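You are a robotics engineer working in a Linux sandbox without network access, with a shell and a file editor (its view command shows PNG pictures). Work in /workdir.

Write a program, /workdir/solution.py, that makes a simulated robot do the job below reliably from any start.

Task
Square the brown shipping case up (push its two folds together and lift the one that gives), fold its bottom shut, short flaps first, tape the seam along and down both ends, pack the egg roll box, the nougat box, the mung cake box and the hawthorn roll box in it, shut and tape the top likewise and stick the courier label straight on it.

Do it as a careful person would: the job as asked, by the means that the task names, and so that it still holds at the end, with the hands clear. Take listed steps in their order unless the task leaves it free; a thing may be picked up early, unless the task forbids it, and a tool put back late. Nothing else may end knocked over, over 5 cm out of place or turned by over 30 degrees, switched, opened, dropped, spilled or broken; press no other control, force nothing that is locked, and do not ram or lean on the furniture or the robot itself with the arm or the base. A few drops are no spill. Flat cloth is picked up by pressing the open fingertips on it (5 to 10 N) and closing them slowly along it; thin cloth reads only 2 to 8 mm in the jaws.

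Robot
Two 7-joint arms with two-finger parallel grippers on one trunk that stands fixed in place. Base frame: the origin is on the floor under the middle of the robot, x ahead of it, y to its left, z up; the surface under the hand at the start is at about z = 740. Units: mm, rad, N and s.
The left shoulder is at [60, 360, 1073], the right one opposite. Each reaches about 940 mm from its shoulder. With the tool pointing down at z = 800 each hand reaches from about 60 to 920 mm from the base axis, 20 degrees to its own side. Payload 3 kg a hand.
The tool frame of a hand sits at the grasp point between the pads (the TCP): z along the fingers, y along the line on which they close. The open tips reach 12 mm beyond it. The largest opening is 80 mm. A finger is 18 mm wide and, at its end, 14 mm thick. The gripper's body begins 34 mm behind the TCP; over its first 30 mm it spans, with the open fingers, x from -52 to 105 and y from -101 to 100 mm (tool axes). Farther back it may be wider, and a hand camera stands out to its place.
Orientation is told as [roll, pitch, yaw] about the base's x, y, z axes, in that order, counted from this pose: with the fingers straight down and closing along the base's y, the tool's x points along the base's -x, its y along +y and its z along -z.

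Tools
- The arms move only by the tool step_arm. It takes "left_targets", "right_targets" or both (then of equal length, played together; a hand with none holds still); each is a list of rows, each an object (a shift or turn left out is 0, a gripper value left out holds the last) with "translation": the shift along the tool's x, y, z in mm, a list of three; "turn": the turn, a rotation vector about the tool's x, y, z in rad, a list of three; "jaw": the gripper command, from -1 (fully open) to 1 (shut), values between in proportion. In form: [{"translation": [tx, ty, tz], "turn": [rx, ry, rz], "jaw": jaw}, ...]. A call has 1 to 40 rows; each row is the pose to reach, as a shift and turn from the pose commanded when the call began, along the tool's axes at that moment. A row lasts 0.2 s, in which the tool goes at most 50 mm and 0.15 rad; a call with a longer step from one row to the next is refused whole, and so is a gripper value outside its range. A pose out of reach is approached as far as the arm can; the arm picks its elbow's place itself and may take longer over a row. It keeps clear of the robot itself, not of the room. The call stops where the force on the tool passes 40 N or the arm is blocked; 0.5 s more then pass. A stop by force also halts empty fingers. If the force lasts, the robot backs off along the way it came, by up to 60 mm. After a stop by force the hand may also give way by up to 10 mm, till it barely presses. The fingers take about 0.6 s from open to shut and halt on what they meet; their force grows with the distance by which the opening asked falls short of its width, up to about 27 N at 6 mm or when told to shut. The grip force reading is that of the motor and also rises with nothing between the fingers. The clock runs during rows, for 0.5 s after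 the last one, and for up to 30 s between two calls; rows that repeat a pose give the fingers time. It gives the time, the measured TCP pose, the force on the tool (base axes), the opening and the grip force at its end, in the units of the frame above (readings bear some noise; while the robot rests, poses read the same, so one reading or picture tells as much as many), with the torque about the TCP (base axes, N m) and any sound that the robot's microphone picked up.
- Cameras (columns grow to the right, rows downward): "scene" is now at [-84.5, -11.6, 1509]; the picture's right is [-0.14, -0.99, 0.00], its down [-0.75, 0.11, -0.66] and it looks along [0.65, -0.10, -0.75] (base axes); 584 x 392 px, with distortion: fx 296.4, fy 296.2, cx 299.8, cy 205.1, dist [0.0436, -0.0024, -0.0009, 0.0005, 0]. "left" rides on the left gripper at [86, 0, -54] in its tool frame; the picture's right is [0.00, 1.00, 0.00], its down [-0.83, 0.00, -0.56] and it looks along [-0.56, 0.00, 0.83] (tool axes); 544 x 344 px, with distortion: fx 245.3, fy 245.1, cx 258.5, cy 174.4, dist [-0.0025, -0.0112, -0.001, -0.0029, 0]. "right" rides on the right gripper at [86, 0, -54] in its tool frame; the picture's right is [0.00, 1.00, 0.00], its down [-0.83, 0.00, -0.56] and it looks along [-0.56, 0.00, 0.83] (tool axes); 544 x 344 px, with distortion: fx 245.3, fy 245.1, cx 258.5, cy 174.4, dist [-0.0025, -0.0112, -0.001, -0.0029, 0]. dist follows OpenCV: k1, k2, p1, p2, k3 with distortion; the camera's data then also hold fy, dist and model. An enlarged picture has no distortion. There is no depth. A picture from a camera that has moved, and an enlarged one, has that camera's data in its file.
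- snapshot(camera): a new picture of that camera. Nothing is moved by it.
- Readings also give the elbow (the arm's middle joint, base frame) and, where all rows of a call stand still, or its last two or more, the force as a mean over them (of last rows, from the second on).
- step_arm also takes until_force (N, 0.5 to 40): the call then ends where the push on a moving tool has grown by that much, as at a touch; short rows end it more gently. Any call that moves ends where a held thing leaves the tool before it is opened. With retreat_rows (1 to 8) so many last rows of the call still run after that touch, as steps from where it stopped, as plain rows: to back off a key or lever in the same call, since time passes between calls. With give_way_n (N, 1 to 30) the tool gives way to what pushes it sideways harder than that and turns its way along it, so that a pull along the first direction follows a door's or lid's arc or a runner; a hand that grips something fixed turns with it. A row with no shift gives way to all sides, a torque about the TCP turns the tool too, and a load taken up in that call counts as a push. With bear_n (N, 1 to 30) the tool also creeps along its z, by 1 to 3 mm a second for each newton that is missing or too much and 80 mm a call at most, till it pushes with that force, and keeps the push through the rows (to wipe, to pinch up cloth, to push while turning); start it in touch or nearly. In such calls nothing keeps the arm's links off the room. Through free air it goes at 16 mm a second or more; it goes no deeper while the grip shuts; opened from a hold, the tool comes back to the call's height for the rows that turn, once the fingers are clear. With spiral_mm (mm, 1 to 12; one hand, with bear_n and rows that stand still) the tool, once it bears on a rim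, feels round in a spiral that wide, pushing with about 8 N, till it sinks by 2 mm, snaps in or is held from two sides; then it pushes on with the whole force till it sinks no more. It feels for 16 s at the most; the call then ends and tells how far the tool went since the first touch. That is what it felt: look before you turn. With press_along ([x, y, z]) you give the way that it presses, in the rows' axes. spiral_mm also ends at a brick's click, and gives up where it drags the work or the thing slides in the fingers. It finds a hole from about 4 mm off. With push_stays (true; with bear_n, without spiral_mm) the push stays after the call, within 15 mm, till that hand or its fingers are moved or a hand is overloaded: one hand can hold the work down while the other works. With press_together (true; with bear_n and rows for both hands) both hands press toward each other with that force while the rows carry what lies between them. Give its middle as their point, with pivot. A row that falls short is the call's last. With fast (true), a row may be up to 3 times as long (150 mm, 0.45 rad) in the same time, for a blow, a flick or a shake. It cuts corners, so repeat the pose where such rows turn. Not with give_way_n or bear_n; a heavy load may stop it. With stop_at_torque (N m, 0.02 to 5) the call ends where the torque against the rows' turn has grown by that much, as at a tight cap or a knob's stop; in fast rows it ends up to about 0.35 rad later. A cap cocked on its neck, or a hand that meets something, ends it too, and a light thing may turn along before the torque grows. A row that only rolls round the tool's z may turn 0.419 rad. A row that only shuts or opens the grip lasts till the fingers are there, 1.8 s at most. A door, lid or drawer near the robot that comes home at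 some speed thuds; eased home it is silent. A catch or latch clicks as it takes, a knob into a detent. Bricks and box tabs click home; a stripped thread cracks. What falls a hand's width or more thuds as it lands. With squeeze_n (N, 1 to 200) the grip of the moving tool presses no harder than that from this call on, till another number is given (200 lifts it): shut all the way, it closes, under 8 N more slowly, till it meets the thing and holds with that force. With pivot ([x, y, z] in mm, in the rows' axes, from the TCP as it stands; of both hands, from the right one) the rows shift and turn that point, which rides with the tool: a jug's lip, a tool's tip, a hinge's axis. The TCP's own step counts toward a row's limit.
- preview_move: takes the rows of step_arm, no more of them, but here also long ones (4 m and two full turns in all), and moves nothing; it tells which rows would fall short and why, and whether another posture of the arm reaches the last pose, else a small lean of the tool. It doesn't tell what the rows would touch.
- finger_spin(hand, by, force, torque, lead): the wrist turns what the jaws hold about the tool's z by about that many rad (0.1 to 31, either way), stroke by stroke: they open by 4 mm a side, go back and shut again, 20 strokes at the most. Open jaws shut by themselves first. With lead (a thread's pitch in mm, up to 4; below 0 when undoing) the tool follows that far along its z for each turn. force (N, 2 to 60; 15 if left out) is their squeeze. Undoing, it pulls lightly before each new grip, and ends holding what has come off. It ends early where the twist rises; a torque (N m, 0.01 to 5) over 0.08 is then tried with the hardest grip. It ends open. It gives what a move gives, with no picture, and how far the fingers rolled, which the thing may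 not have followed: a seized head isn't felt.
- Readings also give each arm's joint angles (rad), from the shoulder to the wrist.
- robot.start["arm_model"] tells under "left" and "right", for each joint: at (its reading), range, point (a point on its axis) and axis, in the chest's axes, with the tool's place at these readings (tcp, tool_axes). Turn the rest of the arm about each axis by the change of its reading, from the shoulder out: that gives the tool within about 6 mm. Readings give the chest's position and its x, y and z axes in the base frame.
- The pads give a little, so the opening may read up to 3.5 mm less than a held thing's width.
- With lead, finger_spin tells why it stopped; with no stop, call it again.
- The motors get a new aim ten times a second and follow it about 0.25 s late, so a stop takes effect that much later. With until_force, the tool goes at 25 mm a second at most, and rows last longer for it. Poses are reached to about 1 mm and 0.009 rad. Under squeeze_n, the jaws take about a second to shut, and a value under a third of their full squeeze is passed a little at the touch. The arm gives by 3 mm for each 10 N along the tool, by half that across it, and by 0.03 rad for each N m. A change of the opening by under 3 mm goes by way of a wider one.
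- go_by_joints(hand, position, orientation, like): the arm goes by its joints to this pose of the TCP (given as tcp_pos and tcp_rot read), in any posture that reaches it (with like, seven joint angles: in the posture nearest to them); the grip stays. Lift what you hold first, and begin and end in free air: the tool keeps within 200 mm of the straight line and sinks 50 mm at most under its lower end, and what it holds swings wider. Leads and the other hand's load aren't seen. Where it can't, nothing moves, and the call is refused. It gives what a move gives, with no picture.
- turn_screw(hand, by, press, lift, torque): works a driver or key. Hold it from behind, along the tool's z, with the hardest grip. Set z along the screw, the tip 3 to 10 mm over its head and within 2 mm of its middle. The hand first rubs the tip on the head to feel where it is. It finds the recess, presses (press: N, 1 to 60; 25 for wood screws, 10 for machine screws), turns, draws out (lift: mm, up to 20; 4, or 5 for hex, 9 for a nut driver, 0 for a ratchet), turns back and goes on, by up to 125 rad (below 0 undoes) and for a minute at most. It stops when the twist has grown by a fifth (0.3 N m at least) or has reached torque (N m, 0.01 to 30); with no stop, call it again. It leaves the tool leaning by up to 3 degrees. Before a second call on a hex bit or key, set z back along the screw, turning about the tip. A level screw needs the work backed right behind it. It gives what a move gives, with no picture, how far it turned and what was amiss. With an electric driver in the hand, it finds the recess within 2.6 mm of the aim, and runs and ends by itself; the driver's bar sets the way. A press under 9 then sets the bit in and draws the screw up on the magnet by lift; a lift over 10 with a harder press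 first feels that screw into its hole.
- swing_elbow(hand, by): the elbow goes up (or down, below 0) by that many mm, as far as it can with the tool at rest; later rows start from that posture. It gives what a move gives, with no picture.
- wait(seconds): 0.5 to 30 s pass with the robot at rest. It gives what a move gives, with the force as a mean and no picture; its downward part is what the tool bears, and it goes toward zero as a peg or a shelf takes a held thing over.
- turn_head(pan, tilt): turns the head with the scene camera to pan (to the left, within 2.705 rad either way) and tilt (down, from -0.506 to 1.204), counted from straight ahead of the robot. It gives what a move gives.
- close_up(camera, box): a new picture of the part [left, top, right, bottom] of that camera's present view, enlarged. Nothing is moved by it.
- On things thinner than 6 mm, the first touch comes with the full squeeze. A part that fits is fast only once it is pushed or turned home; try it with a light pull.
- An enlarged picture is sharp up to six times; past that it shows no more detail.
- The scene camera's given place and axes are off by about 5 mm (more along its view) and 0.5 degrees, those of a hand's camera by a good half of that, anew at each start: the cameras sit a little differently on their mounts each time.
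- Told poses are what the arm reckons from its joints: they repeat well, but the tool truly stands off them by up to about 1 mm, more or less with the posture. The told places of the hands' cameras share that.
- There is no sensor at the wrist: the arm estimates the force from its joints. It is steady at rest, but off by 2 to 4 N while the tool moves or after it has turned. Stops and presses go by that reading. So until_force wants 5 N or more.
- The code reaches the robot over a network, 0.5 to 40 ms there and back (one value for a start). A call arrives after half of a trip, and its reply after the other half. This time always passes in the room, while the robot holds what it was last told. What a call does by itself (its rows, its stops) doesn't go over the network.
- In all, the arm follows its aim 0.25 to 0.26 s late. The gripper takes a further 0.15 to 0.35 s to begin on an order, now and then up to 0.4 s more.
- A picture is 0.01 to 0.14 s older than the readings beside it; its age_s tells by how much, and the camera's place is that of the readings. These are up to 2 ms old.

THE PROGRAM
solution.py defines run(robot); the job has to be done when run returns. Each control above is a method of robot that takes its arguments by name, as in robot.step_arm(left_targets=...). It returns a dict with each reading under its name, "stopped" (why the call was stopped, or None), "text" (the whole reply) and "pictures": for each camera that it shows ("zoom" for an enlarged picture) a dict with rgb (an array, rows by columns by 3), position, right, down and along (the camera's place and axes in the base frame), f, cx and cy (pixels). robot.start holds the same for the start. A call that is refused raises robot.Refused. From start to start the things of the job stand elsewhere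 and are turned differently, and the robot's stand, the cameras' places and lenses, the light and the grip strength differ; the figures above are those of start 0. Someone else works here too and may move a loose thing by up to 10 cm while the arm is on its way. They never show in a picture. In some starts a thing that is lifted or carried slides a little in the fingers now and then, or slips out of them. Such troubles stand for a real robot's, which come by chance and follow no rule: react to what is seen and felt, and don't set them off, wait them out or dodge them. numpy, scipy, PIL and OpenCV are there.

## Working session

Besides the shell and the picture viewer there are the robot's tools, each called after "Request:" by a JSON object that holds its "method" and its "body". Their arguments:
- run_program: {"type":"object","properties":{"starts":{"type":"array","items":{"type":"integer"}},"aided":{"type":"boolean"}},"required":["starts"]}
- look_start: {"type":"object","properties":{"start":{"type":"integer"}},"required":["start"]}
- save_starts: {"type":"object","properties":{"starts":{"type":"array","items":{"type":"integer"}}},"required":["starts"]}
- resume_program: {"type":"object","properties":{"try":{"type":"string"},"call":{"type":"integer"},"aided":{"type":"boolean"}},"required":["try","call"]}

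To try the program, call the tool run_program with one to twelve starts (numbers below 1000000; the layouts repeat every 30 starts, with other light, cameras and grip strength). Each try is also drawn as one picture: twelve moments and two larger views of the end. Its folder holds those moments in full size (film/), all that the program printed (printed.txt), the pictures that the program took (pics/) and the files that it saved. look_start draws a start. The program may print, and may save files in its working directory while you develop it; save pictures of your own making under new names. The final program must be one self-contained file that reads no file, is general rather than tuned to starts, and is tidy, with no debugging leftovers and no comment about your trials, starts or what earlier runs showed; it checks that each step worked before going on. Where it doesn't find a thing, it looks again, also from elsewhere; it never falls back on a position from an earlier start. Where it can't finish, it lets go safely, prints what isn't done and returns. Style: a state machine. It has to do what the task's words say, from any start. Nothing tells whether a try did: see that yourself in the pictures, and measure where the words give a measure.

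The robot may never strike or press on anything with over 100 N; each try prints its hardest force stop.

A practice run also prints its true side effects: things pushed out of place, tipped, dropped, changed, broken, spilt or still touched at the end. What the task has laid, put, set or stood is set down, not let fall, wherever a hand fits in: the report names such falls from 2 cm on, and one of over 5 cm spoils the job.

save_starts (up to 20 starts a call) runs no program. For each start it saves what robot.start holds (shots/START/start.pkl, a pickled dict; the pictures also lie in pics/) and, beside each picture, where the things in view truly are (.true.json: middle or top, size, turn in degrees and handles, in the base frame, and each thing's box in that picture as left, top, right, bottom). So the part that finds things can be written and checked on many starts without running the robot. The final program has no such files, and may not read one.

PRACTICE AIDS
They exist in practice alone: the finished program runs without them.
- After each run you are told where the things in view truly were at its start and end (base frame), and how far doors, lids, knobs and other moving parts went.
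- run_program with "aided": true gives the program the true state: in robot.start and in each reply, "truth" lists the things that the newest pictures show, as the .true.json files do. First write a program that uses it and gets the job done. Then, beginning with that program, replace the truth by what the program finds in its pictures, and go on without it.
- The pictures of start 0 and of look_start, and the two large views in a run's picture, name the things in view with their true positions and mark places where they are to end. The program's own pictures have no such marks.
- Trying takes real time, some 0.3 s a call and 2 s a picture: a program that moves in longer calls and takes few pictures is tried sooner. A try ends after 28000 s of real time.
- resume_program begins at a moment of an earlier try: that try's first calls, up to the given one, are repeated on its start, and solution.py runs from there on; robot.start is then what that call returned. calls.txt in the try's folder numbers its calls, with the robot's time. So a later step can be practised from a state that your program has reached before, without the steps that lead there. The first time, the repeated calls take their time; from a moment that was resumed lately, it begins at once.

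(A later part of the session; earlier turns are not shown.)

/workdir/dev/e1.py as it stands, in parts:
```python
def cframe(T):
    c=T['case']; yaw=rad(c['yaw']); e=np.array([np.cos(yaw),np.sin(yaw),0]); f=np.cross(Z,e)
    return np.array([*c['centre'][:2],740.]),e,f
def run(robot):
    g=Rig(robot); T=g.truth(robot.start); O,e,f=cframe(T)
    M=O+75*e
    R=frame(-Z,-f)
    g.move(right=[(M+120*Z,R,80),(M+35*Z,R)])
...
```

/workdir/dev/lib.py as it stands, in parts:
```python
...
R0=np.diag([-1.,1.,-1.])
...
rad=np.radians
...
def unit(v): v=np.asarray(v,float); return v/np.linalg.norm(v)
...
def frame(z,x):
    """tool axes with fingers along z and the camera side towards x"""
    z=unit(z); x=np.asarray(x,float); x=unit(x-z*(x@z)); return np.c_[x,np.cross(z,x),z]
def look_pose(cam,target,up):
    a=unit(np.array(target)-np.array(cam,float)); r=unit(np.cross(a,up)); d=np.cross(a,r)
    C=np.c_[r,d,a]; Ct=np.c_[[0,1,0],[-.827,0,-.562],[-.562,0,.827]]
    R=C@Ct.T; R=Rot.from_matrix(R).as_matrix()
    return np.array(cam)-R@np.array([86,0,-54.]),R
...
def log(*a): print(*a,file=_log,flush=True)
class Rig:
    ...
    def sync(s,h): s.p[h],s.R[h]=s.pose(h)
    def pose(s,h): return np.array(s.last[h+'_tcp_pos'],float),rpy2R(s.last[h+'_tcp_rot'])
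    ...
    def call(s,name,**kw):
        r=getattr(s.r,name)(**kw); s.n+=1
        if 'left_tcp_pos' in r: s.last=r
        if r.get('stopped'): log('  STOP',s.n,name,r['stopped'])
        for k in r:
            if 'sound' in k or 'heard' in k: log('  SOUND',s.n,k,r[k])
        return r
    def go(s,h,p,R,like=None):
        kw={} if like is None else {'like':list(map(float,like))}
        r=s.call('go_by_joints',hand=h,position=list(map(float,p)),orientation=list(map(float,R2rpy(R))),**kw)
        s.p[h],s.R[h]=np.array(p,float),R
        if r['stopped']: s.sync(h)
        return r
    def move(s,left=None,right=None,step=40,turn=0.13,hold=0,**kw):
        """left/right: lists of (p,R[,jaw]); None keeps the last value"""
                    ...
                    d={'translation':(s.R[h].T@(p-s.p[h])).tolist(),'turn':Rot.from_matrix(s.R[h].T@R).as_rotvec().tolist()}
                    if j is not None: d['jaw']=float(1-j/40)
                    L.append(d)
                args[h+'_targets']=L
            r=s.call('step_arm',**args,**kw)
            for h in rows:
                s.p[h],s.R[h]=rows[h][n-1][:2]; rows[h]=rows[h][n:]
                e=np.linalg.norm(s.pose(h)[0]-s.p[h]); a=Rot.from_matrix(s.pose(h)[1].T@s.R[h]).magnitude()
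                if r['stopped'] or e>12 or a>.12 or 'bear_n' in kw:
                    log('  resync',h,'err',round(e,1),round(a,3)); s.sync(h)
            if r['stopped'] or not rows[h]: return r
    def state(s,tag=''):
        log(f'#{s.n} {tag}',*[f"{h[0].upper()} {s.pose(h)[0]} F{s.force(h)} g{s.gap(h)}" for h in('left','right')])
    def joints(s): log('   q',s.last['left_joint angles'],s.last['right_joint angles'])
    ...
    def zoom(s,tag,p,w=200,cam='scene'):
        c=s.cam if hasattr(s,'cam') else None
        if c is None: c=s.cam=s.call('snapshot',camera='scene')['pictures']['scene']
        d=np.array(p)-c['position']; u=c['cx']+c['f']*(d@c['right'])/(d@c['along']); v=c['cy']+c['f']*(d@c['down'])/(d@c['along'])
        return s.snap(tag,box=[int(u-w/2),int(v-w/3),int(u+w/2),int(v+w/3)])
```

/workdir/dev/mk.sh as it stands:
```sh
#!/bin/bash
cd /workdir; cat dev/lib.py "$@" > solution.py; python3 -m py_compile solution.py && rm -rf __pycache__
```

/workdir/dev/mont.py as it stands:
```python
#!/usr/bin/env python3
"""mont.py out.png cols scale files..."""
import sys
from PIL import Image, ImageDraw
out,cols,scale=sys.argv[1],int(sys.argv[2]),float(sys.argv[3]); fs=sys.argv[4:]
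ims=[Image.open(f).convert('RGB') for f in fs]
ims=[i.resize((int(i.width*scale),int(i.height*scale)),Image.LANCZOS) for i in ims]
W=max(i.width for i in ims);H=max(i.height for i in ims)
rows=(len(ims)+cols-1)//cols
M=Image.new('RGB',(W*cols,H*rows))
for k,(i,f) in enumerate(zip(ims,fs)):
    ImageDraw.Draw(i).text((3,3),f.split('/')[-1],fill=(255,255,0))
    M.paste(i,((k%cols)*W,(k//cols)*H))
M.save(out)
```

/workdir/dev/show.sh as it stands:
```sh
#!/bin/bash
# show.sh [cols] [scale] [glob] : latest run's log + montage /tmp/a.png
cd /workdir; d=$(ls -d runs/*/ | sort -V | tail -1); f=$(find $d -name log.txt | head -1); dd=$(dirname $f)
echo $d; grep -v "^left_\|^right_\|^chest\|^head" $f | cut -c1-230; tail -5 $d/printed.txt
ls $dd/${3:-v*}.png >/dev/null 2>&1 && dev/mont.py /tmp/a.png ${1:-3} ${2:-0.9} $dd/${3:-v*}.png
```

```bash
cd /workdir; dev/show.sh 4 0.7
```

```text
runs/009_start0/
#2 s L [ 530.6  118.2 1034.3] F[ 0.5 -0.2  0.1] g79.9 R [ 470.9 -215.   961.9] F[ 1.7 -1.7 -1.7] g79.9
     case [468.0, -145.0, 742.0] -89.0 0 bBf=0 btf=0 bw=178 fBf=0 ftf=0 lBf=0 ltf=0 lw=2
== 0 0 1 1
#4 down L [465.1  -9.3 754.1] F[-0.8 -2.   4.2] g40.0 R [ 472.2 -429.2  753.7] F[ 4.2  2.2 -3.6] g40.0
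   cmd [465.9 -26.5 754. ] [ 472.7 -413.5  754. ]
#6 k0 L [465.7 -25.6 754.3] F[-0.7 -3.1  4.2] g40.0 R [ 472.6 -413.   754.1] F[ 3.5  0.4 -3.4] g40.0
   cmd [466. -28. 754.] [ 472.7 -412.   754. ]
#7 k1 L [465.8 -25.8 754.3] F[-1.1  1.7  5. ] g40.0 R [ 472.4 -412.9  754.1] F[ 3.5 -2.7 -4.3] g40.0
   cmd [466.  -29.5 754. ] [ 472.6 -410.5  754. ]
#8 k2 L [466.  -25.8 754.3] F[-1.3  5.7  6. ] g40.0 R [ 471.6 -412.8  754. ] F[ 4.3 -5.4 -3.6] g40.0
   cmd [466. -31. 754.] [ 472.6 -409.   754. ]
#9 k3 L [466.2 -25.9 754.3] F[-2.5  9.7  6.7] g40.0 R [ 472.1 -412.8  754.1] F[ 4.5 -7.8 -4.2] g40.0
   cmd [466.  -32.5 754. ] [ 472.6 -407.5  754. ]
#10 k4 L [466.4 -25.8 754.4] F[-2.6 14.2  7.9] g40.0 R [ 472.  -412.5  754.2] F[  3.8 -13.2  -3.4] g40.0
   cmd [466.1 -34.  754. ] [ 472.6 -406.   754. ]
#11 k5 L [466.5 -25.8 754.4] F[-2.4 17.4  9. ] g40.0 R [ 472.  -412.5  754. ] F[  3.1 -17.6  -1.8] g40.0
   cmd [466.1 -35.5 754. ] [ 472.5 -404.5  754. ]
#12 k6 L [467.4 -25.8 754.3] F[-2.8 22.   9.7] g40.0 R [ 471.8 -412.3  754.1] F[  4.  -23.6  -3.5] g40.0
   cmd [466.1 -37.  754. ] [ 472.5 -403.   754. ]
#13 k7 L [467.7 -25.7 754.3] F[-3.  25.2 10.1] g40.0 R [ 472.4 -412.2  754.2] F[  4.  -25.6  -2. ] g40.0
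  resync left err 12.9 0.021
   cmd [467.8 -25.7 754.3] [ 472.5 -401.5  754. ]
#14 k8 L [467.8 -25.7 754.3] F[-4.  29.8 11.5] g40.0 R [ 472.1 -412.2  754.2] F[  3.9 -29.4  -4. ] g40.0
#15 sq L [467.8 -25.7 754.3] F[-4.  29.8 11.5] g40.0 R [ 472.1 -412.2  754.2] F[  3.9 -29.4  -4. ] g40.0
     case [470.0, -144.0, 742.0] -89.0 0 bBf=0 btf=0 bw=178 fBf=0 ftf=0 lBf=0 ltf=0 lw=2
#17 lift L [467.8 -25.5 754.3] F[-3.4 29.9 11.6] g40.0 R [ 471.5 -411.6  762.7] F[  4.6 -29.2  -3.4] g40.0
     case [470.0, -144.0, 742.0] -89.0 0 bBf=0 btf=0 bw=175 fBf=0 ftf=0 lBf=0 ltf=0 lw=5 rBf=-0
#19 lift2 L [467.9 -25.4 754.3] F[-2.9 30.4 11.8] g40.0 R [ 471.9 -410.4  771.5] F[  3.6 -32.4  -0.6] g40.0
     case [470.0, -143.0, 742.0] -89.0 0 bBf=0 btf=0 bw=171 fBf=0 ftf=0 lBf=0 ltf=0 lw=9 rBf=-0
```

```bash
cd /workdir; python3 - <<'E'
s=open('dev/lib.py').read()
s=s.replace("""if r['stopped'] or e>12 or a>.12 or 'bear_n' in kw:
                    log('  resync',h,'err',round(e,1),round(a,3)); s.sync(h)""","""if r['stopped'] or 'bear_n' in kw: s.sync(h)
                elif e>18 or a>.15: log('  OFF',h,round(e,1),round(a,3),r['text'].split('\\n')[-1]); s.sync(h)""")
s=s.replace("log('  STOP',s.n,name,r['stopped'])","log('  STOP',s.n,name,r['stopped'][:90])")
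s+='''
def cframe(T):
    c=T['case']; yaw=rad(c['yaw']); e=np.array([np.cos(yaw),np.sin(yaw),0]); f=np.cross(Z,e)
    return np.array([*c['centre'][:2],740.]),e,f
def tilt(d,t,cam=1): return frame(-Z*np.cos(rad(t))+d*np.sin(rad(t)),cam*(d*np.cos(rad(t))+Z*np.sin(rad(t))))
def arc(e,t): return e*np.cos(rad(t))+Z*np.sin(rad(t))
'''
open('dev/lib.py','w').write(s)
E
cat > dev/e2.py <<'E'
def run(robot):
    g=Rig(robot); V=[470,-200,800]
    T=g.zoom('s',V,260)
    O,e,f=cframe(T); O=O-1.5*e; A=O-110*e; B=O+110*e; C=O+260*e
    RL=tilt(e,0,-1); RR=tilt(-e,0,1)
    g.move(left=(A-25*e+90*Z,RL,40),right=(C+25*e+90*Z,RR,40)); g.joints()
    g.move(left=(A-15*e+14*Z,RL),right=(C+15*e+14*Z,RR),step=15,hold=2); g.state('down')
    def wp(t,sq,dz=0):
        return (A-8*e+sq*e+14*Z,RL),(B+150*arc(e,t)+(8-sq)*e+(9+dz)*Z,RR)
    def seq(L,tag):
        W=[wp(*a) for a in L]; g.move(left=[w[0] for w in W],right=[w[1] for w in W],step=4,hold=2); return g.zoom(tag,V,260)
    seq([(2,8)],'sq')
    seq([(4,8),(6,8),(8,7),(10,6)],'t10')
    seq([(15,4),(20,3)],'t20')
    seq([(25,2),(30,2),(35,2),(40,2)],'t40')
    seq([(45,2),(50,2),(55,2),(60,2)],'t60')
    g.move(right=(g.p['right']+60*e,RR),step=5,hold=5); g.zoom('rel60',V,260)
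    seq([(60,2),(70,2,-5),(80,2,-10),(90,2,-10)],'t90')
    g.move(right=(g.p['right']+100*e,RR),step=5,hold=5); g.zoom('rel',V,260)
    g.call('wait',seconds=20); g.zoom('rel20',V,260)
E
dev/mk.sh dev/e2.py
```

```text
(no output)
```

Request:
{"method": "resume_program", "body": {"try": "runs/008_start0", "call": 5, "aided": true}}

```text
start 0: the program ran to its end; ended at 71 s after 22 calls; force stops 0; side effects: none; picture: runs/010_start0/film.png
truly, at the start (base frame, mm): brown shipping case middle [445.0, -214.0, 742.0], turned -74.0 degrees; egg roll box middle [613.0, 237.0, 767.0], turned -82.0 degrees; brown shipping case inside top [402.0, -226.0, 818.0], turned -74.0 degrees; nougat box middle [530.0, 229.0, 763.0], turned -87.0 degrees; mung cake box middle [624.0, 119.0, 765.0], turned -88.0 degrees; hawthorn roll box middle [541.0, 111.0, 766.0], turned -83.0 degrees; courier label middle [695.0, -169.0, 815.0], turned -65.0 degrees; brown shipping case back wall middle [485.0, -358.0, 751.0], turned to 178.0 degrees (shut 90.0, open 0.0); brown shipping case back top flap middle [571.0, -334.0, 751.0], turned to 0.0 degrees (shut 90.0, open 0.0); brown shipping case back bottom flap middle [399.0, -382.0, 751.0], turned to 0.0 degrees (shut 90.0, open 0.0); green order tray middle [577.0, 174.0, 746.0], turned -175.0 degrees; brown shipping case front top flap middle [530.0, -190.0, 742.0], turned to 0.0 degrees (shut 90.0, open 0.0); brown shipping case left wall middle [435.0, -180.0, 748.0], turned to 2.0 degrees (shut 90.0, open 0.0); brown shipping case front bottom flap middle [359.0, -237.0, 742.0], turned to 0.0 degrees (shut 90.0, open 0.0); brown shipping case left top flap middle [517.0, -157.0, 748.0], turned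 to 0.0 degrees (shut 90.0, open 0.0); brown shipping case left bottom flap middle [354.0, -202.0, 748.0], turned to 0.0 degrees (shut 90.0, open 0.0)
truly, at the end (base frame, mm): brown shipping case middle [469.0, -148.0, 742.0], turned -89.0 degrees; egg roll box middle [613.0, 237.0, 767.0], turned -82.0 degrees; brown shipping case inside top [425.0, -149.0, 818.0], turned -89.0 degrees; nougat box middle [530.0, 229.0, 763.0], turned -87.0 degrees; mung cake box middle [624.0, 119.0, 765.0], turned -88.0 degrees; hawthorn roll box middle [541.0, 111.0, 766.0], turned -83.0 degrees; courier label middle [695.0, -169.0, 815.0], turned -65.0 degrees; brown shipping case left wall middle [469.0, -108.0, 769.0], turned to 18.2 degrees (shut 90.0, open 0.0); brown shipping case left bottom flap middle [384.0, -110.0, 769.0], turned to 0.0 degrees (shut 90.0, open 0.0); brown shipping case back wall middle [472.0, -290.0, 793.0], turned to 161.8 degrees (shut 90.0, open 0.0); brown shipping case left top flap middle [553.0, -107.0, 769.0], turned to 0.0 degrees (shut 90.0, open 0.0); brown shipping case back bottom flap middle [383.0, -292.0, 792.0], turned to 0.0 degrees (shut 90.0, open 0.0); brown shipping case back top flap middle [561.0, -288.0, 792.0], turned to 0.0 degrees (shut 90.0, open 0.0); brown shipping case front bottom flap middle [380.0, -150.0, 742.0], turned to 0.0 degrees (shut 90.0, open 0.0); brown shipping case front top flap middle [558.0, -146.0, 742.0], turned to 0.0 degrees (shut 90.0, open 0.0); brown shipping case right bottom flap middle [388.0, -331.0, 765.0], turned to -0.0 degrees (shut 90.0, open 0.0)
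truly, parts that move: brown shipping case back wall turns from 90 (shut) to 0 (open) degrees: 178 at the start, 118.5 to 178 on the way, 161.8 at the end; brown shipping case back top flap turns from 90 (shut) to 0 (open) degrees: 0 at the start, 0 to 0 on the way, 0 at the end; brown shipping case back bottom flap turns from 90 (shut) to 0 (open) degrees: 0 at the start, 0 to 0 on the way, 0 at the end; brown shipping case front top flap turns from 90 (shut) to 0 (open) degrees: 0 at the start, 0 to 0.1 on the way, 0 at the end; brown shipping case left wall turns from 90 (shut) to 0 (open) degrees: 2 at the start, 2 to 61.6 on the way, 18.2 at the end; brown shipping case front bottom flap turns from 90 (shut) to 0 (open) degrees: 0 at the start, 0 to 0.1 on the way, 0 at the end; brown shipping case left top flap turns from 90 (shut) to 0 (open) degrees: 0 at the start, 0 to 0 on the way, 0 at the end; brown shipping case left bottom flap turns from 90 (shut) to 0 (open) degrees: 0 at the start, 0 to 0 on the way, 0 at the end
```

```bash
cd /workdir; dev/show.sh 4 0.7
```

```text
runs/010_start0/
#2 s L [ 530.6  118.2 1034.3] F[ 0.5 -0.2  0.1] g79.9 R [ 470.9 -215.   961.9] F[ 1.7 -1.7 -1.7] g79.9
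     case [468.0, -145.0, 742.0] -89.0 0 bBf=0 btf=0 bw=178 fBf=0 ftf=0 lBf=0 ltf=0 lw=2
   q [0.44, 0.421, 0.283, 2.222, -0.223, 0.525, -0.667] [0.052, 0.152, -0.197, 2.667, 0.096, 0.326, 1.325]
#4 down L [465.3 -18.1 753.9] F[ 3.5  1.5 -0.8] g40.0 R [ 472.1 -417.7  753.7] F[ 4.4  2.1 -3.7] g40.0
#6 sq L [467.  -24.6 753.7] F[ 0.5 22.8  5.6] g40.0 R [ 471.9 -411.2  754.3] F[  2.5 -19.2  -3.4] g40.0
     case [470.0, -142.0, 742.0] -89.0 0 bBf=0 btf=0 bw=178 fBf=0 ftf=0 lBf=0 ltf=0 lw=2 rBf=-0
#8 t10 L [467.4 -24.1 753.6] F[ 1.8 19.8  5.2] g40.0 R [ 472.2 -408.8  775.3] F[  4.1 -15.   -3.8] g40.0
     case [470.0, -142.0, 742.0] -89.0 0 bBf=0 btf=0 bw=170 fBf=0 ftf=0 lBf=0 ltf=0 lw=10 rBf=-0
#10 t20 L [466.2 -23.  753.8] F[ 2.5 12.7  0.5] g40.0 R [ 472.  -402.6  800.4] F[ 4.8 -9.1 -3.5] g40.0
     case [469.0, -142.0, 742.0] -89.0 0 bBf=0 btf=0 bw=160 fBf=0 ftf=0 lBf=0 ltf=0 lw=20 rBf=-0
#12 t40 L [466.  -22.2 753.3] F[ 3.8 11.9 -0.1] g40.0 R [ 471.8 -376.7  846.8] F[ 3.5 -7.1  1.6] g40.0
     case [469.0, -142.0, 742.0] -89.0 0 bBf=0 btf=0 bw=139 fBf=0 ftf=0 lBf=0 ltf=0 lw=41 rBf=-0
#14 t60 L [467.8 -18.9 756.8] F[ 1.4 25.3  8.3] g40.0 R [ 471.  -339.8  881. ] F[  4.1 -17.5   2.6] g40.0
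     case [471.0, -147.0, 742.0] -89.0 0 bBf=0 btf=0 bw=118 fBf=0 lBf=0 ltf=0 lw=62 rBf=-0 rw=62
#16 rel60 L [465.4 -27.3 754.4] F[ 3.9  2.5 -1.9] g40.0 R [ 471.6 -394.1  878.7] F[ 5.   3.8 -3.2] g40.0
     case [469.0, -148.0, 742.0] -89.0 0 bBf=0 btf=0 bw=162 fBf=0 ftf=0 lBf=0 ltf=0 lw=18 rBf=-0
#18 t90 L [465.4 -27.3 754.4] F[ 3.4  1.1 -1.2] g40.0 R [ 469.9 -259.3  888.7] F[ 4.8  3.3 -3.6] g40.0
     case [469.0, -148.0, 742.0] -89.0 0 bBf=0 btf=0 bw=162 fBf=0 ftf=0 lBf=0 ltf=0 lw=18 rBf=-0
#20 rel L [465.4 -27.3 754.4] F[4.  2.3 0.3] g40.0 R [ 471.4 -358.6  889.1] F[ 4.4  3.2 -4.4] g40.0
     case [469.0, -148.0, 742.0] -89.0 0 bBf=0 btf=0 bw=162 fBf=0 ftf=0 lBf=0 ltf=0 lw=18 rBf=-0
#22 rel20 L [465.4 -27.3 754.4] F[ 4.3  1.7 -0.9] g40.0 R [ 471.4 -358.6  889.1] F[ 4.8  3.2 -4.7] g40.0
     case [469.0, -148.0, 742.0] -89.0 0 bBf=0 btf=0 bw=162 fBf=0 ftf=0 lBf=0 ltf=0 lw=18 rBf=-0
```

View /tmp/a.png

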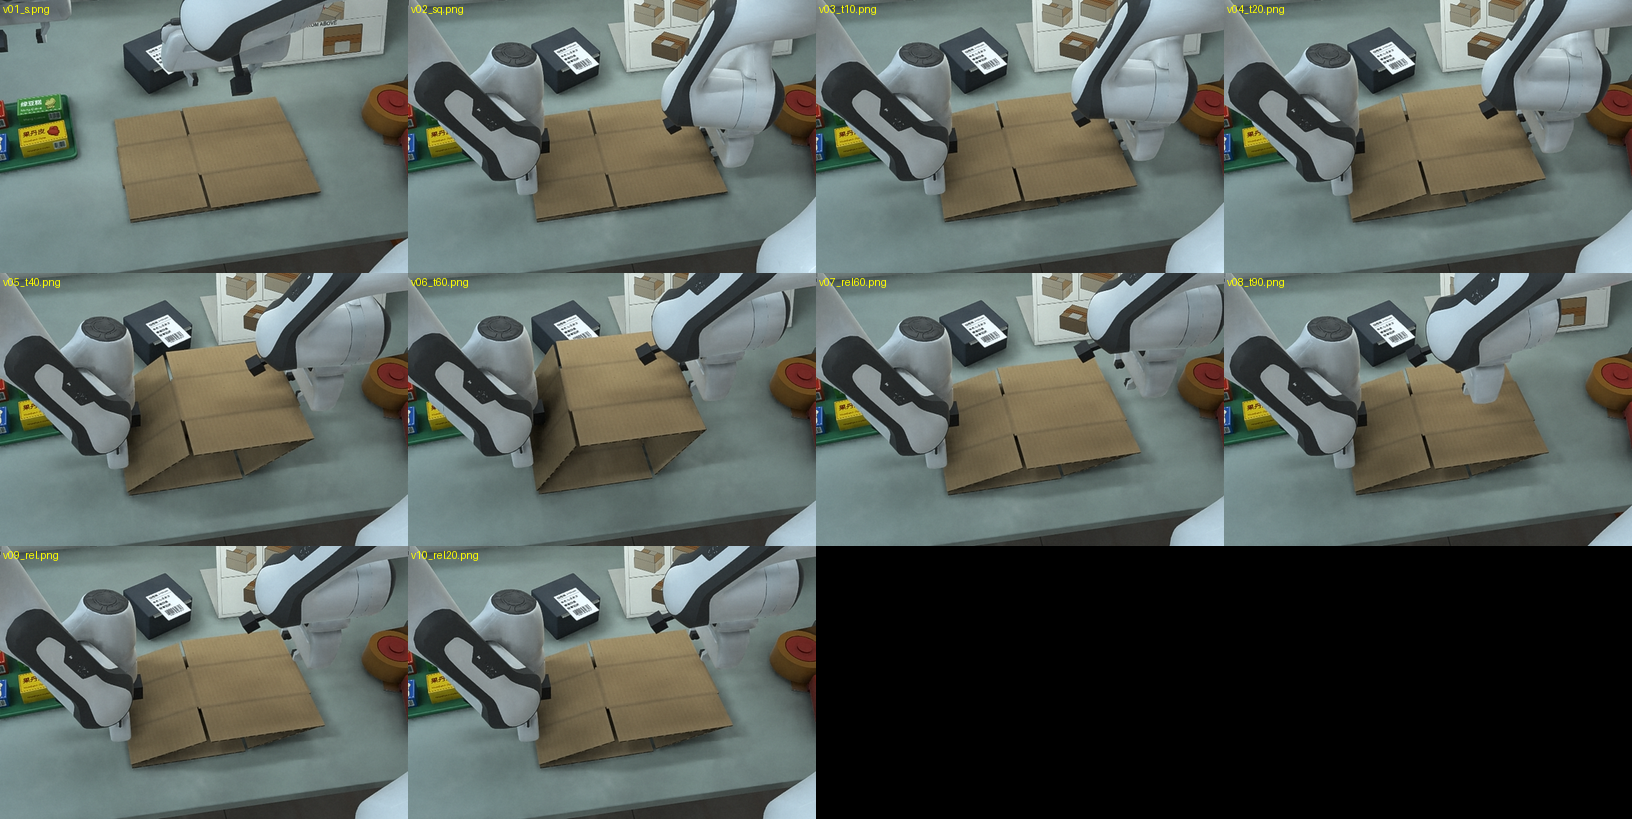

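```bash
cd /workdir
cat > dev/e3.py <<'E'
def run(robot):
    import cv2
    from PIL import Image
    g=Rig(robot)
    g.go('left',[400,500,1150],R0)
    c=g.call('snapshot',camera='scene')['pictures']['scene']
    P=np.array([420,-150,1020.]); a=unit(P-c['position']); up=unit(Z-a*(a@Z)); r=np.cross(a,up)
    for i,(R,ax) in enumerate([(frame(-up,-r),0),(frame(-up,-a),1)]):
        g.go('right',P,R); p,R=g.pose('right')
        def pr(c,X):
            d=X-c['position']; return (c['cx']+c['f']*(d@c['right'])/(d@c['along']),c['cy']+c['f']*(d@c['down'])/(d@c['along']))
        for zc,w in((-80,200),(-15,100)):
            u,v=pr(c,p+R@[0,0,zc]); z=g.call('close_up',camera='scene',box=[int(u-w/2),int(v-w/3),int(u+w/2),int(v+w/3)])['pictures']['zoom']
            im=cv2.resize(z['rgb'],None,fx=1.5,fy=1.5)
            for s in range(-120,121,20):
                for t in range(-240,21,20):
                    X=np.zeros(3); X[ax]=s; X[2]=t; q=np.array(pr(z,p+R@X))*1.5
                    cv2.circle(im,tuple(map(int,q)),2,(255,0,0) if s==0 or t==0 else (255,255,0) if s%100==0 or t%100==0 else (0,160,255),-1)
            Image.fromarray(im).save(f'v{i}{-zc}.png')
E
dev/mk.sh dev/e3.py
```

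```text
(no output)
```

Request:
{"method": "run_program", "body": {"starts": [0], "aided": true}}

```text
start 0: the program ran to its end; ended at 9 s after 8 calls; force stops 0; side effects: none; picture: runs/011_start0/film.png
truly, at the start (base frame, mm): brown shipping case middle [445.0, -214.0, 742.0], turned -74.0 degrees; egg roll box middle [613.0, 237.0, 767.0], turned -82.0 degrees; brown shipping case inside top [402.0, -226.0, 818.0], turned -74.0 degrees; nougat box middle [530.0, 229.0, 763.0], turned -87.0 degrees; mung cake box middle [624.0, 119.0, 765.0], turned -88.0 degrees; hawthorn roll box middle [541.0, 111.0, 766.0], turned -83.0 degrees; courier label middle [695.0, -169.0, 815.0], turned -65.0 degrees; brown shipping case back wall middle [485.0, -358.0, 751.0], turned to 178.0 degrees (shut 90.0, open 0.0); brown shipping case back top flap middle [571.0, -334.0, 751.0], turned to 0.0 degrees (shut 90.0, open 0.0); brown shipping case back bottom flap middle [399.0, -382.0, 751.0], turned to 0.0 degrees (shut 90.0, open 0.0); green order tray middle [577.0, 174.0, 746.0], turned -175.0 degrees; brown shipping case front top flap middle [530.0, -190.0, 742.0], turned to 0.0 degrees (shut 90.0, open 0.0); brown shipping case left wall middle [435.0, -180.0, 748.0], turned to 2.0 degrees (shut 90.0, open 0.0); brown shipping case front bottom flap middle [359.0, -237.0, 742.0], turned to 0.0 degrees (shut 90.0, open 0.0); brown shipping case left top flap middle [517.0, -157.0, 748.0], turned to 0.0 degrees (shut 90.0, open 0.0); brown shipping case left bottom flap middle [354.0, -202.0, 748.0], turned to 0.0 degrees (shut 90.0, open 0.0)
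truly, at the end (base frame, mm): brown shipping case middle [445.0, -214.0, 742.0], turned -74.0 degrees; egg roll box middle [613.0, 237.0, 767.0], turned -82.0 degrees; brown shipping case inside top [402.0, -226.0, 818.0], turned -74.0 degrees; nougat box middle [530.0, 229.0, 763.0], turned -87.0 degrees; mung cake box middle [624.0, 119.0, 765.0], turned -88.0 degrees; hawthorn roll box middle [541.0, 111.0, 766.0], turned -83.0 degrees; courier label middle [695.0, -169.0, 815.0], turned -65.0 degrees; brown shipping case left wall middle [435.0, -180.0, 748.0], turned to 2.0 degrees (shut 90.0, open 0.0); brown shipping case left bottom flap middle [354.0, -202.0, 748.0], turned to 0.0 degrees (shut 90.0, open 0.0); brown shipping case left top flap middle [517.0, -157.0, 748.0], turned to 0.0 degrees (shut 90.0, open 0.0); brown shipping case front bottom flap middle [359.0, -237.0, 742.0], turned to 0.0 degrees (shut 90.0, open 0.0); brown shipping case front top flap middle [530.0, -190.0, 742.0], turned to 0.0 degrees (shut 90.0, open 0.0); brown shipping case back wall middle [485.0, -358.0, 751.0], turned to 178.0 degrees (shut 90.0, open 0.0); brown shipping case back bottom flap middle [399.0, -382.0, 751.0], turned to 0.0 degrees (shut 90.0, open 0.0); brown shipping case back top flap middle [571.0, -334.0, 751.0], turned to 0.0 degrees (shut 90.0, open 0.0); label feeder middle [729.0, -152.0, 777.0], turned -65.0 degrees
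truly, parts that move: brown shipping case back wall turns from 90 (shut) to 0 (open) degrees: 178 at the start, 178 to 178 on the way, 178 at the end; brown shipping case back top flap turns from 90 (shut) to 0 (open) degrees: 0 at the start, 0 to 0 on the way, 0 at the end; brown shipping case back bottom flap turns from 90 (shut) to 0 (open) degrees: 0 at the start, 0 to 0 on the way, 0 at the end; brown shipping case front top flap turns from 90 (shut) to 0 (open) degrees: 0 at the start, 0 to 0 on the way, 0 at the end; brown shipping case left wall turns from 90 (shut) to 0 (open) degrees: 2 at the start, 2 to 2 on the way, 2 at the end; brown shipping case front bottom flap turns from 90 (shut) to 0 (open) degrees: 0 at the start, 0 to 0 on the way, 0 at the end; brown shipping case left top flap turns from 90 (shut) to 0 (open) degrees: 0 at the start, 0 to 0 on the way, 0 at the end; brown shipping case left bottom flap turns from 90 (shut) to 0 (open) degrees: 0 at the start, 0 to 0 on the way, 0 at the end
```

```bash
cd /workdir; dev/show.sh 2 1
```

```text
runs/011_start0/
```

View /tmp/a.png

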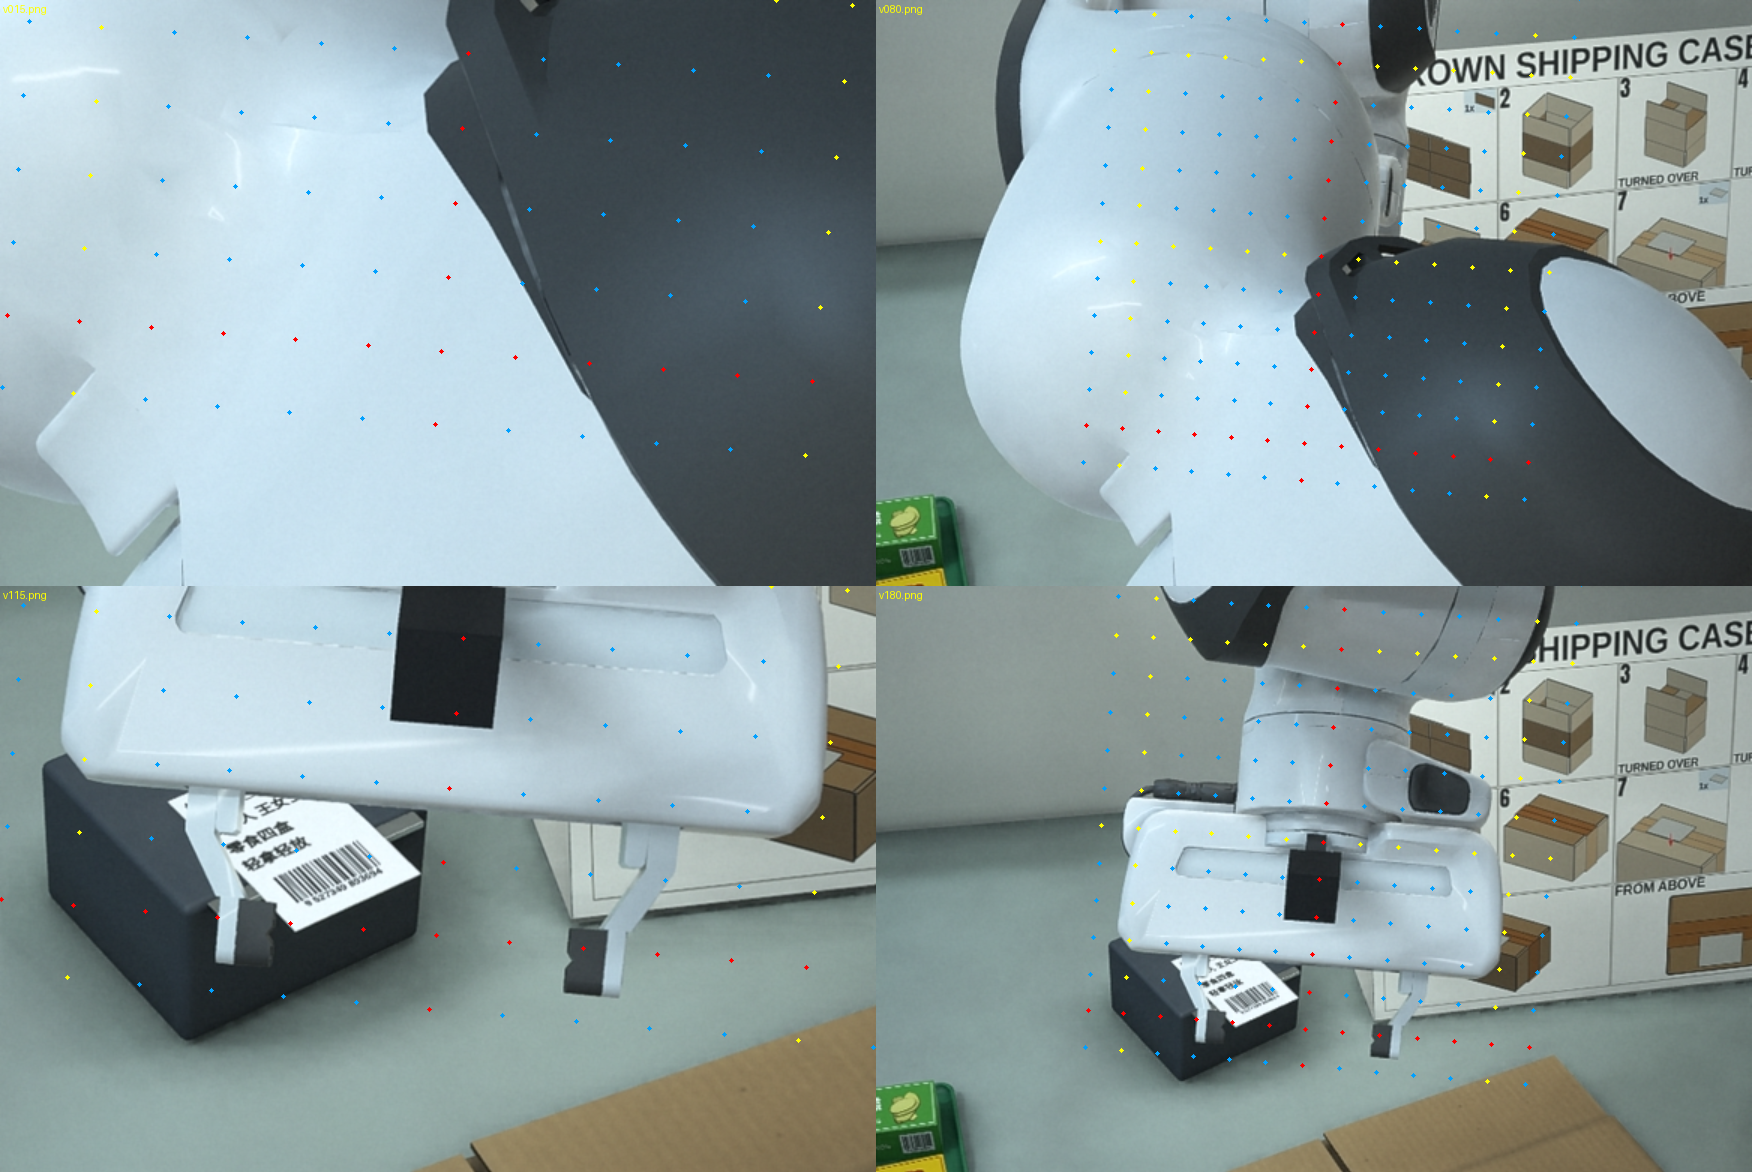

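```bash
cd /workdir; cat > dev/e3.py <<'E'
def run(robot):
    import cv2
    from PIL import Image
    g=Rig(robot)
    P=np.array([500,-200,950.])
    g.go('left',*look_pose([500,250,1020],P+70*Z,[0,0,-1]))
    g.go('right',P,R0); p,R=g.pose('right')
    def pr(c,X):
        d=X-c['position']; return (c['cx']+c['f']*(d@c['right'])/(d@c['along']),c['cy']+c['f']*(d@c['down'])/(d@c['along']))
    c=g.call('snapshot',camera='left')['pictures']['left']
    for zc,w in((-130,280),(-50,140)):
        u,v=pr(c,p+R@[20,0,zc]); z=g.call('close_up',camera='left',box=[int(u-w/2),int(v-w/3),int(u+w/2),int(v+w/3)])['pictures']['zoom']
        im=cv2.resize(z['rgb'],None,fx=1.5,fy=1.5)
        for s in range(-120,121,20):
            for t in range(-300,21,20):
                X=np.array([s,0,t]); q=np.array(pr(z,p+R@X))*1.5
                cv2.circle(im,tuple(map(int,q)),2,(255,0,0) if s==0 or t==0 else (255,255,0) if s%100==0 or t%100==0 else (0,160,255),-1)
        Image.fromarray(im[::-1,::-1]).save(f'v{-zc}.png')
E
dev/mk.sh dev/e3.py
```

```text
(no output)
```

Request:
{"method": "resume_program", "body": {"try": "runs/011_start0", "call": 1, "aided": true}}

```text
start 0: the program ran to its end; ended at 7 s after 5 calls; force stops 0; side effects: none; picture: runs/012_start0/film.png
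truly, at the start (base frame, mm): brown shipping case middle [445.0, -214.0, 742.0], turned -74.0 degrees; egg roll box middle [613.0, 237.0, 767.0], turned -82.0 degrees; brown shipping case inside top [402.0, -226.0, 818.0], turned -74.0 degrees; nougat box middle [530.0, 229.0, 763.0], turned -87.0 degrees; mung cake box middle [624.0, 119.0, 765.0], turned -88.0 degrees; hawthorn roll box middle [541.0, 111.0, 766.0], turned -83.0 degrees; courier label middle [695.0, -169.0, 815.0], turned -65.0 degrees; brown shipping case back wall middle [485.0, -358.0, 751.0], turned to 178.0 degrees (shut 90.0, open 0.0); brown shipping case back top flap middle [571.0, -334.0, 751.0], turned to 0.0 degrees (shut 90.0, open 0.0); brown shipping case back bottom flap middle [399.0, -382.0, 751.0], turned to 0.0 degrees (shut 90.0, open 0.0); green order tray middle [577.0, 174.0, 746.0], turned -175.0 degrees; brown shipping case front top flap middle [530.0, -190.0, 742.0], turned to 0.0 degrees (shut 90.0, open 0.0); brown shipping case left wall middle [435.0, -180.0, 748.0], turned to 2.0 degrees (shut 90.0, open 0.0); brown shipping case front bottom flap middle [359.0, -237.0, 742.0], turned to 0.0 degrees (shut 90.0, open 0.0); brown shipping case left top flap middle [517.0, -157.0, 748.0], turned to 0.0 degrees (shut 90.0, open 0.0); brown shipping case left bottom flap middle [354.0, -202.0, 748.0], turned to 0.0 degrees (shut 90.0, open 0.0)
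truly, at the end (base frame, mm): brown shipping case middle [445.0, -214.0, 742.0], turned -74.0 degrees; egg roll box middle [613.0, 237.0, 767.0], turned -82.0 degrees; brown shipping case inside top [402.0, -226.0, 818.0], turned -74.0 degrees; nougat box middle [530.0, 229.0, 763.0], turned -87.0 degrees; mung cake box middle [624.0, 119.0, 765.0], turned -88.0 degrees; hawthorn roll box middle [541.0, 111.0, 766.0], turned -83.0 degrees; courier label middle [695.0, -169.0, 815.0], turned -65.0 degrees; brown shipping case left top flap middle [517.0, -157.0, 748.0], turned to 0.0 degrees (shut 90.0, open 0.0); brown shipping case front top flap middle [530.0, -190.0, 742.0], turned to 0.0 degrees (shut 90.0, open 0.0); brown shipping case left wall middle [435.0, -180.0, 748.0], turned to 2.0 degrees (shut 90.0, open 0.0); brown shipping case left bottom flap middle [354.0, -202.0, 748.0], turned to 0.0 degrees (shut 90.0, open 0.0); brown shipping case back top flap middle [571.0, -334.0, 751.0], turned to 0.0 degrees (shut 90.0, open 0.0); brown shipping case front bottom flap middle [359.0, -237.0, 742.0], turned to 0.0 degrees (shut 90.0, open 0.0); brown shipping case back wall middle [485.0, -358.0, 751.0], turned to 178.0 degrees (shut 90.0, open 0.0); brown shipping case back bottom flap middle [399.0, -382.0, 751.0], turned to 0.0 degrees (shut 90.0, open 0.0); label feeder middle [729.0, -152.0, 777.0], turned -65.0 degrees
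truly, parts that move: brown shipping case back wall turns from 90 (shut) to 0 (open) degrees: 178 at the start, 178 to 178 on the way, 178 at the end; brown shipping case back top flap turns from 90 (shut) to 0 (open) degrees: 0 at the start, 0 to 0 on the way, 0 at the end; brown shipping case back bottom flap turns from 90 (shut) to 0 (open) degrees: 0 at the start, 0 to 0 on the way, 0 at the end; brown shipping case front top flap turns from 90 (shut) to 0 (open) degrees: 0 at the start, 0 to 0 on the way, 0 at the end; brown shipping case left wall turns from 90 (shut) to 0 (open) degrees: 2 at the start, 2 to 2 on the way, 2 at the end; brown shipping case front bottom flap turns from 90 (shut) to 0 (open) degrees: 0 at the start, 0 to 0 on the way, 0 at the end; brown shipping case left top flap turns from 90 (shut) to 0 (open) degrees: 0 at the start, 0 to 0 on the way, 0 at the end; brown shipping case left bottom flap turns from 90 (shut) to 0 (open) degrees: 0 at the start, 0 to 0 on the way, 0 at the end
```

```bash
cd /workdir; dev/show.sh 2 1
```

```text
runs/012_start0/
```

View /tmp/a.png

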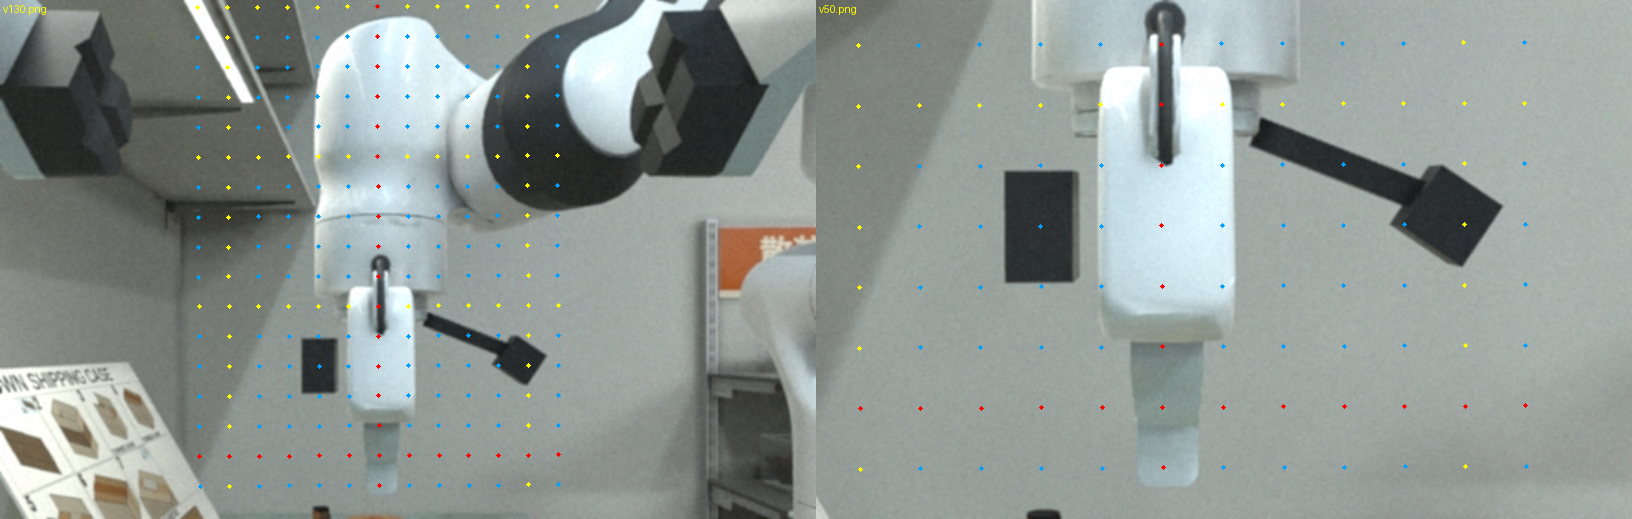

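```bash
cd /workdir
cat > dev/e2.py <<'E'
def run(robot):
    g=Rig(robot); V=[470,-200,800]
    T=g.zoom('s',V,260)
    O,e,f=cframe(T); O=O-1.5*e; A=O-110*e; B=O+110*e; C=O+260*e
    RL=tilt(e,0); RR=tilt(-e,0,1)
    g.move(left=(A-25*e+90*Z,RL,40),right=(C+25*e+90*Z,RR,40)); g.joints()
    g.move(left=(A-15*e+14*Z,RL),right=(C+15*e+14*Z,RR),step=15,hold=2); g.state('down')
    def wp(t,sq):
        tl=np.interp(t,[12,90],[0,62]); R=tilt(e,tl); sh=np.interp(t,[20,90],[0,60])*e
        h=np.interp(tl,[0,20,45,62],[2,9,17,28])
        corner=A+sh+h*Z+e*(h-3.5)/np.tan(rad(max(t,45)))*(t>20)*np.interp(t,[20,50],[0,1])-e*np.interp(t,[20,90],[0,3.5])
        return (corner-R@[8,0,12]+sq*e,R),(B+sh+150*arc(e,t)+(8-sq+np.interp(t,[20,90],[0,3.5]))*e+np.interp(t,[2,30,90],[9,9,0])*Z,RR)
    def seq(L,tag):
        W=[wp(*a) for a in L]; g.move(left=[w[0] for w in W],right=[w[1] for w in W],step=5,turn=.06,hold=2); g.joints(); return g.zoom(tag,V,260)
    seq([(2,8),(4,8),(6,8),(8,7),(10,6),(15,4),(20,3)],'t20')
    seq([(t,2) for t in range(25,61,5)],'t60')
    seq([(t,1) for t in range(65,91,5)],'t90')
    g.move(right=[(g.p['right']+60*e-10*Z,RR),(g.p['right']+130*e-20*Z,RR)],step=5,hold=5); T=g.zoom('rel',V,260)
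    log(T)
E
dev/mk.sh dev/e2.py
```

```text
(no output)
```

Request:
{"method": "resume_program", "body": {"try": "runs/008_start0", "call": 5, "aided": true}}

```text
start 0: the program ran to its end; ended at 36 s after 12 calls; force stops 0; side effects: order left is still touched; picture: runs/013_start0/film.png
truly, at the start (base frame, mm): brown shipping case middle [445.0, -214.0, 742.0], turned -74.0 degrees; egg roll box middle [613.0, 237.0, 767.0], turned -82.0 degrees; brown shipping case inside top [402.0, -226.0, 818.0], turned -74.0 degrees; nougat box middle [530.0, 229.0, 763.0], turned -87.0 degrees; mung cake box middle [624.0, 119.0, 765.0], turned -88.0 degrees; hawthorn roll box middle [541.0, 111.0, 766.0], turned -83.0 degrees; courier label middle [695.0, -169.0, 815.0], turned -65.0 degrees; brown shipping case back wall middle [485.0, -358.0, 751.0], turned to 178.0 degrees (shut 90.0, open 0.0); brown shipping case back top flap middle [571.0, -334.0, 751.0], turned to 0.0 degrees (shut 90.0, open 0.0); brown shipping case back bottom flap middle [399.0, -382.0, 751.0], turned to 0.0 degrees (shut 90.0, open 0.0); green order tray middle [577.0, 174.0, 746.0], turned -175.0 degrees; brown shipping case front top flap middle [530.0, -190.0, 742.0], turned to 0.0 degrees (shut 90.0, open 0.0); brown shipping case left wall middle [435.0, -180.0, 748.0], turned to 2.0 degrees (shut 90.0, open 0.0); brown shipping case front bottom flap middle [359.0, -237.0, 742.0], turned to 0.0 degrees (shut 90.0, open 0.0); brown shipping case left top flap middle [517.0, -157.0, 748.0], turned to 0.0 degrees (shut 90.0, open 0.0); brown shipping case left bottom flap middle [354.0, -202.0, 748.0], turned to 0.0 degrees (shut 90.0, open 0.0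)
truly, at the end (base frame, mm): brown shipping case middle [471.0, -200.0, 754.0], turned -89.0 degrees; egg roll box middle [613.0, 237.0, 767.0], turned -82.0 degrees; brown shipping case inside top [426.0, -209.0, 830.0], turned -89.0 degrees; nougat box middle [530.0, 229.0, 763.0], turned -87.0 degrees; mung cake box middle [624.0, 119.0, 765.0], turned -88.0 degrees; hawthorn roll box middle [541.0, 111.0, 766.0], turned -83.0 degrees; courier label middle [695.0, -169.0, 815.0], turned -65.0 degrees; brown shipping case left wall middle [470.0, -155.0, 807.0], turned to 36.3 degrees (shut 90.0, open 0.0); brown shipping case left bottom flap middle [385.0, -157.0, 807.0], turned to 0.0 degrees (shut 90.0, open 0.0); brown shipping case left top flap middle [555.0, -153.0, 807.0], turned to 0.0 degrees (shut 90.0, open 0.0); brown shipping case back wall middle [473.0, -330.0, 833.0], turned to 143.7 degrees (shut 90.0, open 0.0); brown shipping case right bottom flap middle [389.0, -377.0, 779.0], turned to -0.0 degrees (shut 90.0, open 0.0); brown shipping case front bottom flap middle [382.0, -202.0, 754.0], turned to 0.1 degrees (shut 90.0, open 0.0); brown shipping case front top flap middle [559.0, -198.0, 754.0], turned to 0.1 degrees (shut 90.0, open 0.0); brown shipping case back bottom flap middle [384.0, -332.0, 833.0], turned to 0.0 degrees (shut 90.0, open 0.0); brown shipping case back top flap middle [562.0, -329.0, 833.0], turned to 0.0 degrees (shut 90.0, open 0.0)
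truly, parts that move: brown shipping case back wall turns from 90 (shut) to 0 (open) degrees: 178 at the start, 84.1 to 178 on the way, 143.7 at the end; brown shipping case back top flap turns from 90 (shut) to 0 (open) degrees: 0 at the start, 0 to 0 on the way, 0 at the end; brown shipping case back bottom flap turns from 90 (shut) to 0 (open) degrees: 0 at the start, 0 to 0 on the way, 0 at the end; brown shipping case front top flap turns from 90 (shut) to 0 (open) degrees: 0 at the start, 0 to 0.1 on the way, 0.1 at the end; brown shipping case left wall turns from 90 (shut) to 0 (open) degrees: 2 at the start, 2 to 95.9 on the way, 36.3 at the end; brown shipping case front bottom flap turns from 90 (shut) to 0 (open) degrees: 0 at the start, 0 to 0.1 on the way, 0.1 at the end; brown shipping case left top flap turns from 90 (shut) to 0 (open) degrees: 0 at the start, 0 to 0 on the way, 0 at the end; brown shipping case left bottom flap turns from 90 (shut) to 0 (open) degrees: 0 at the start, 0 to 0 on the way, 0 at the end
```

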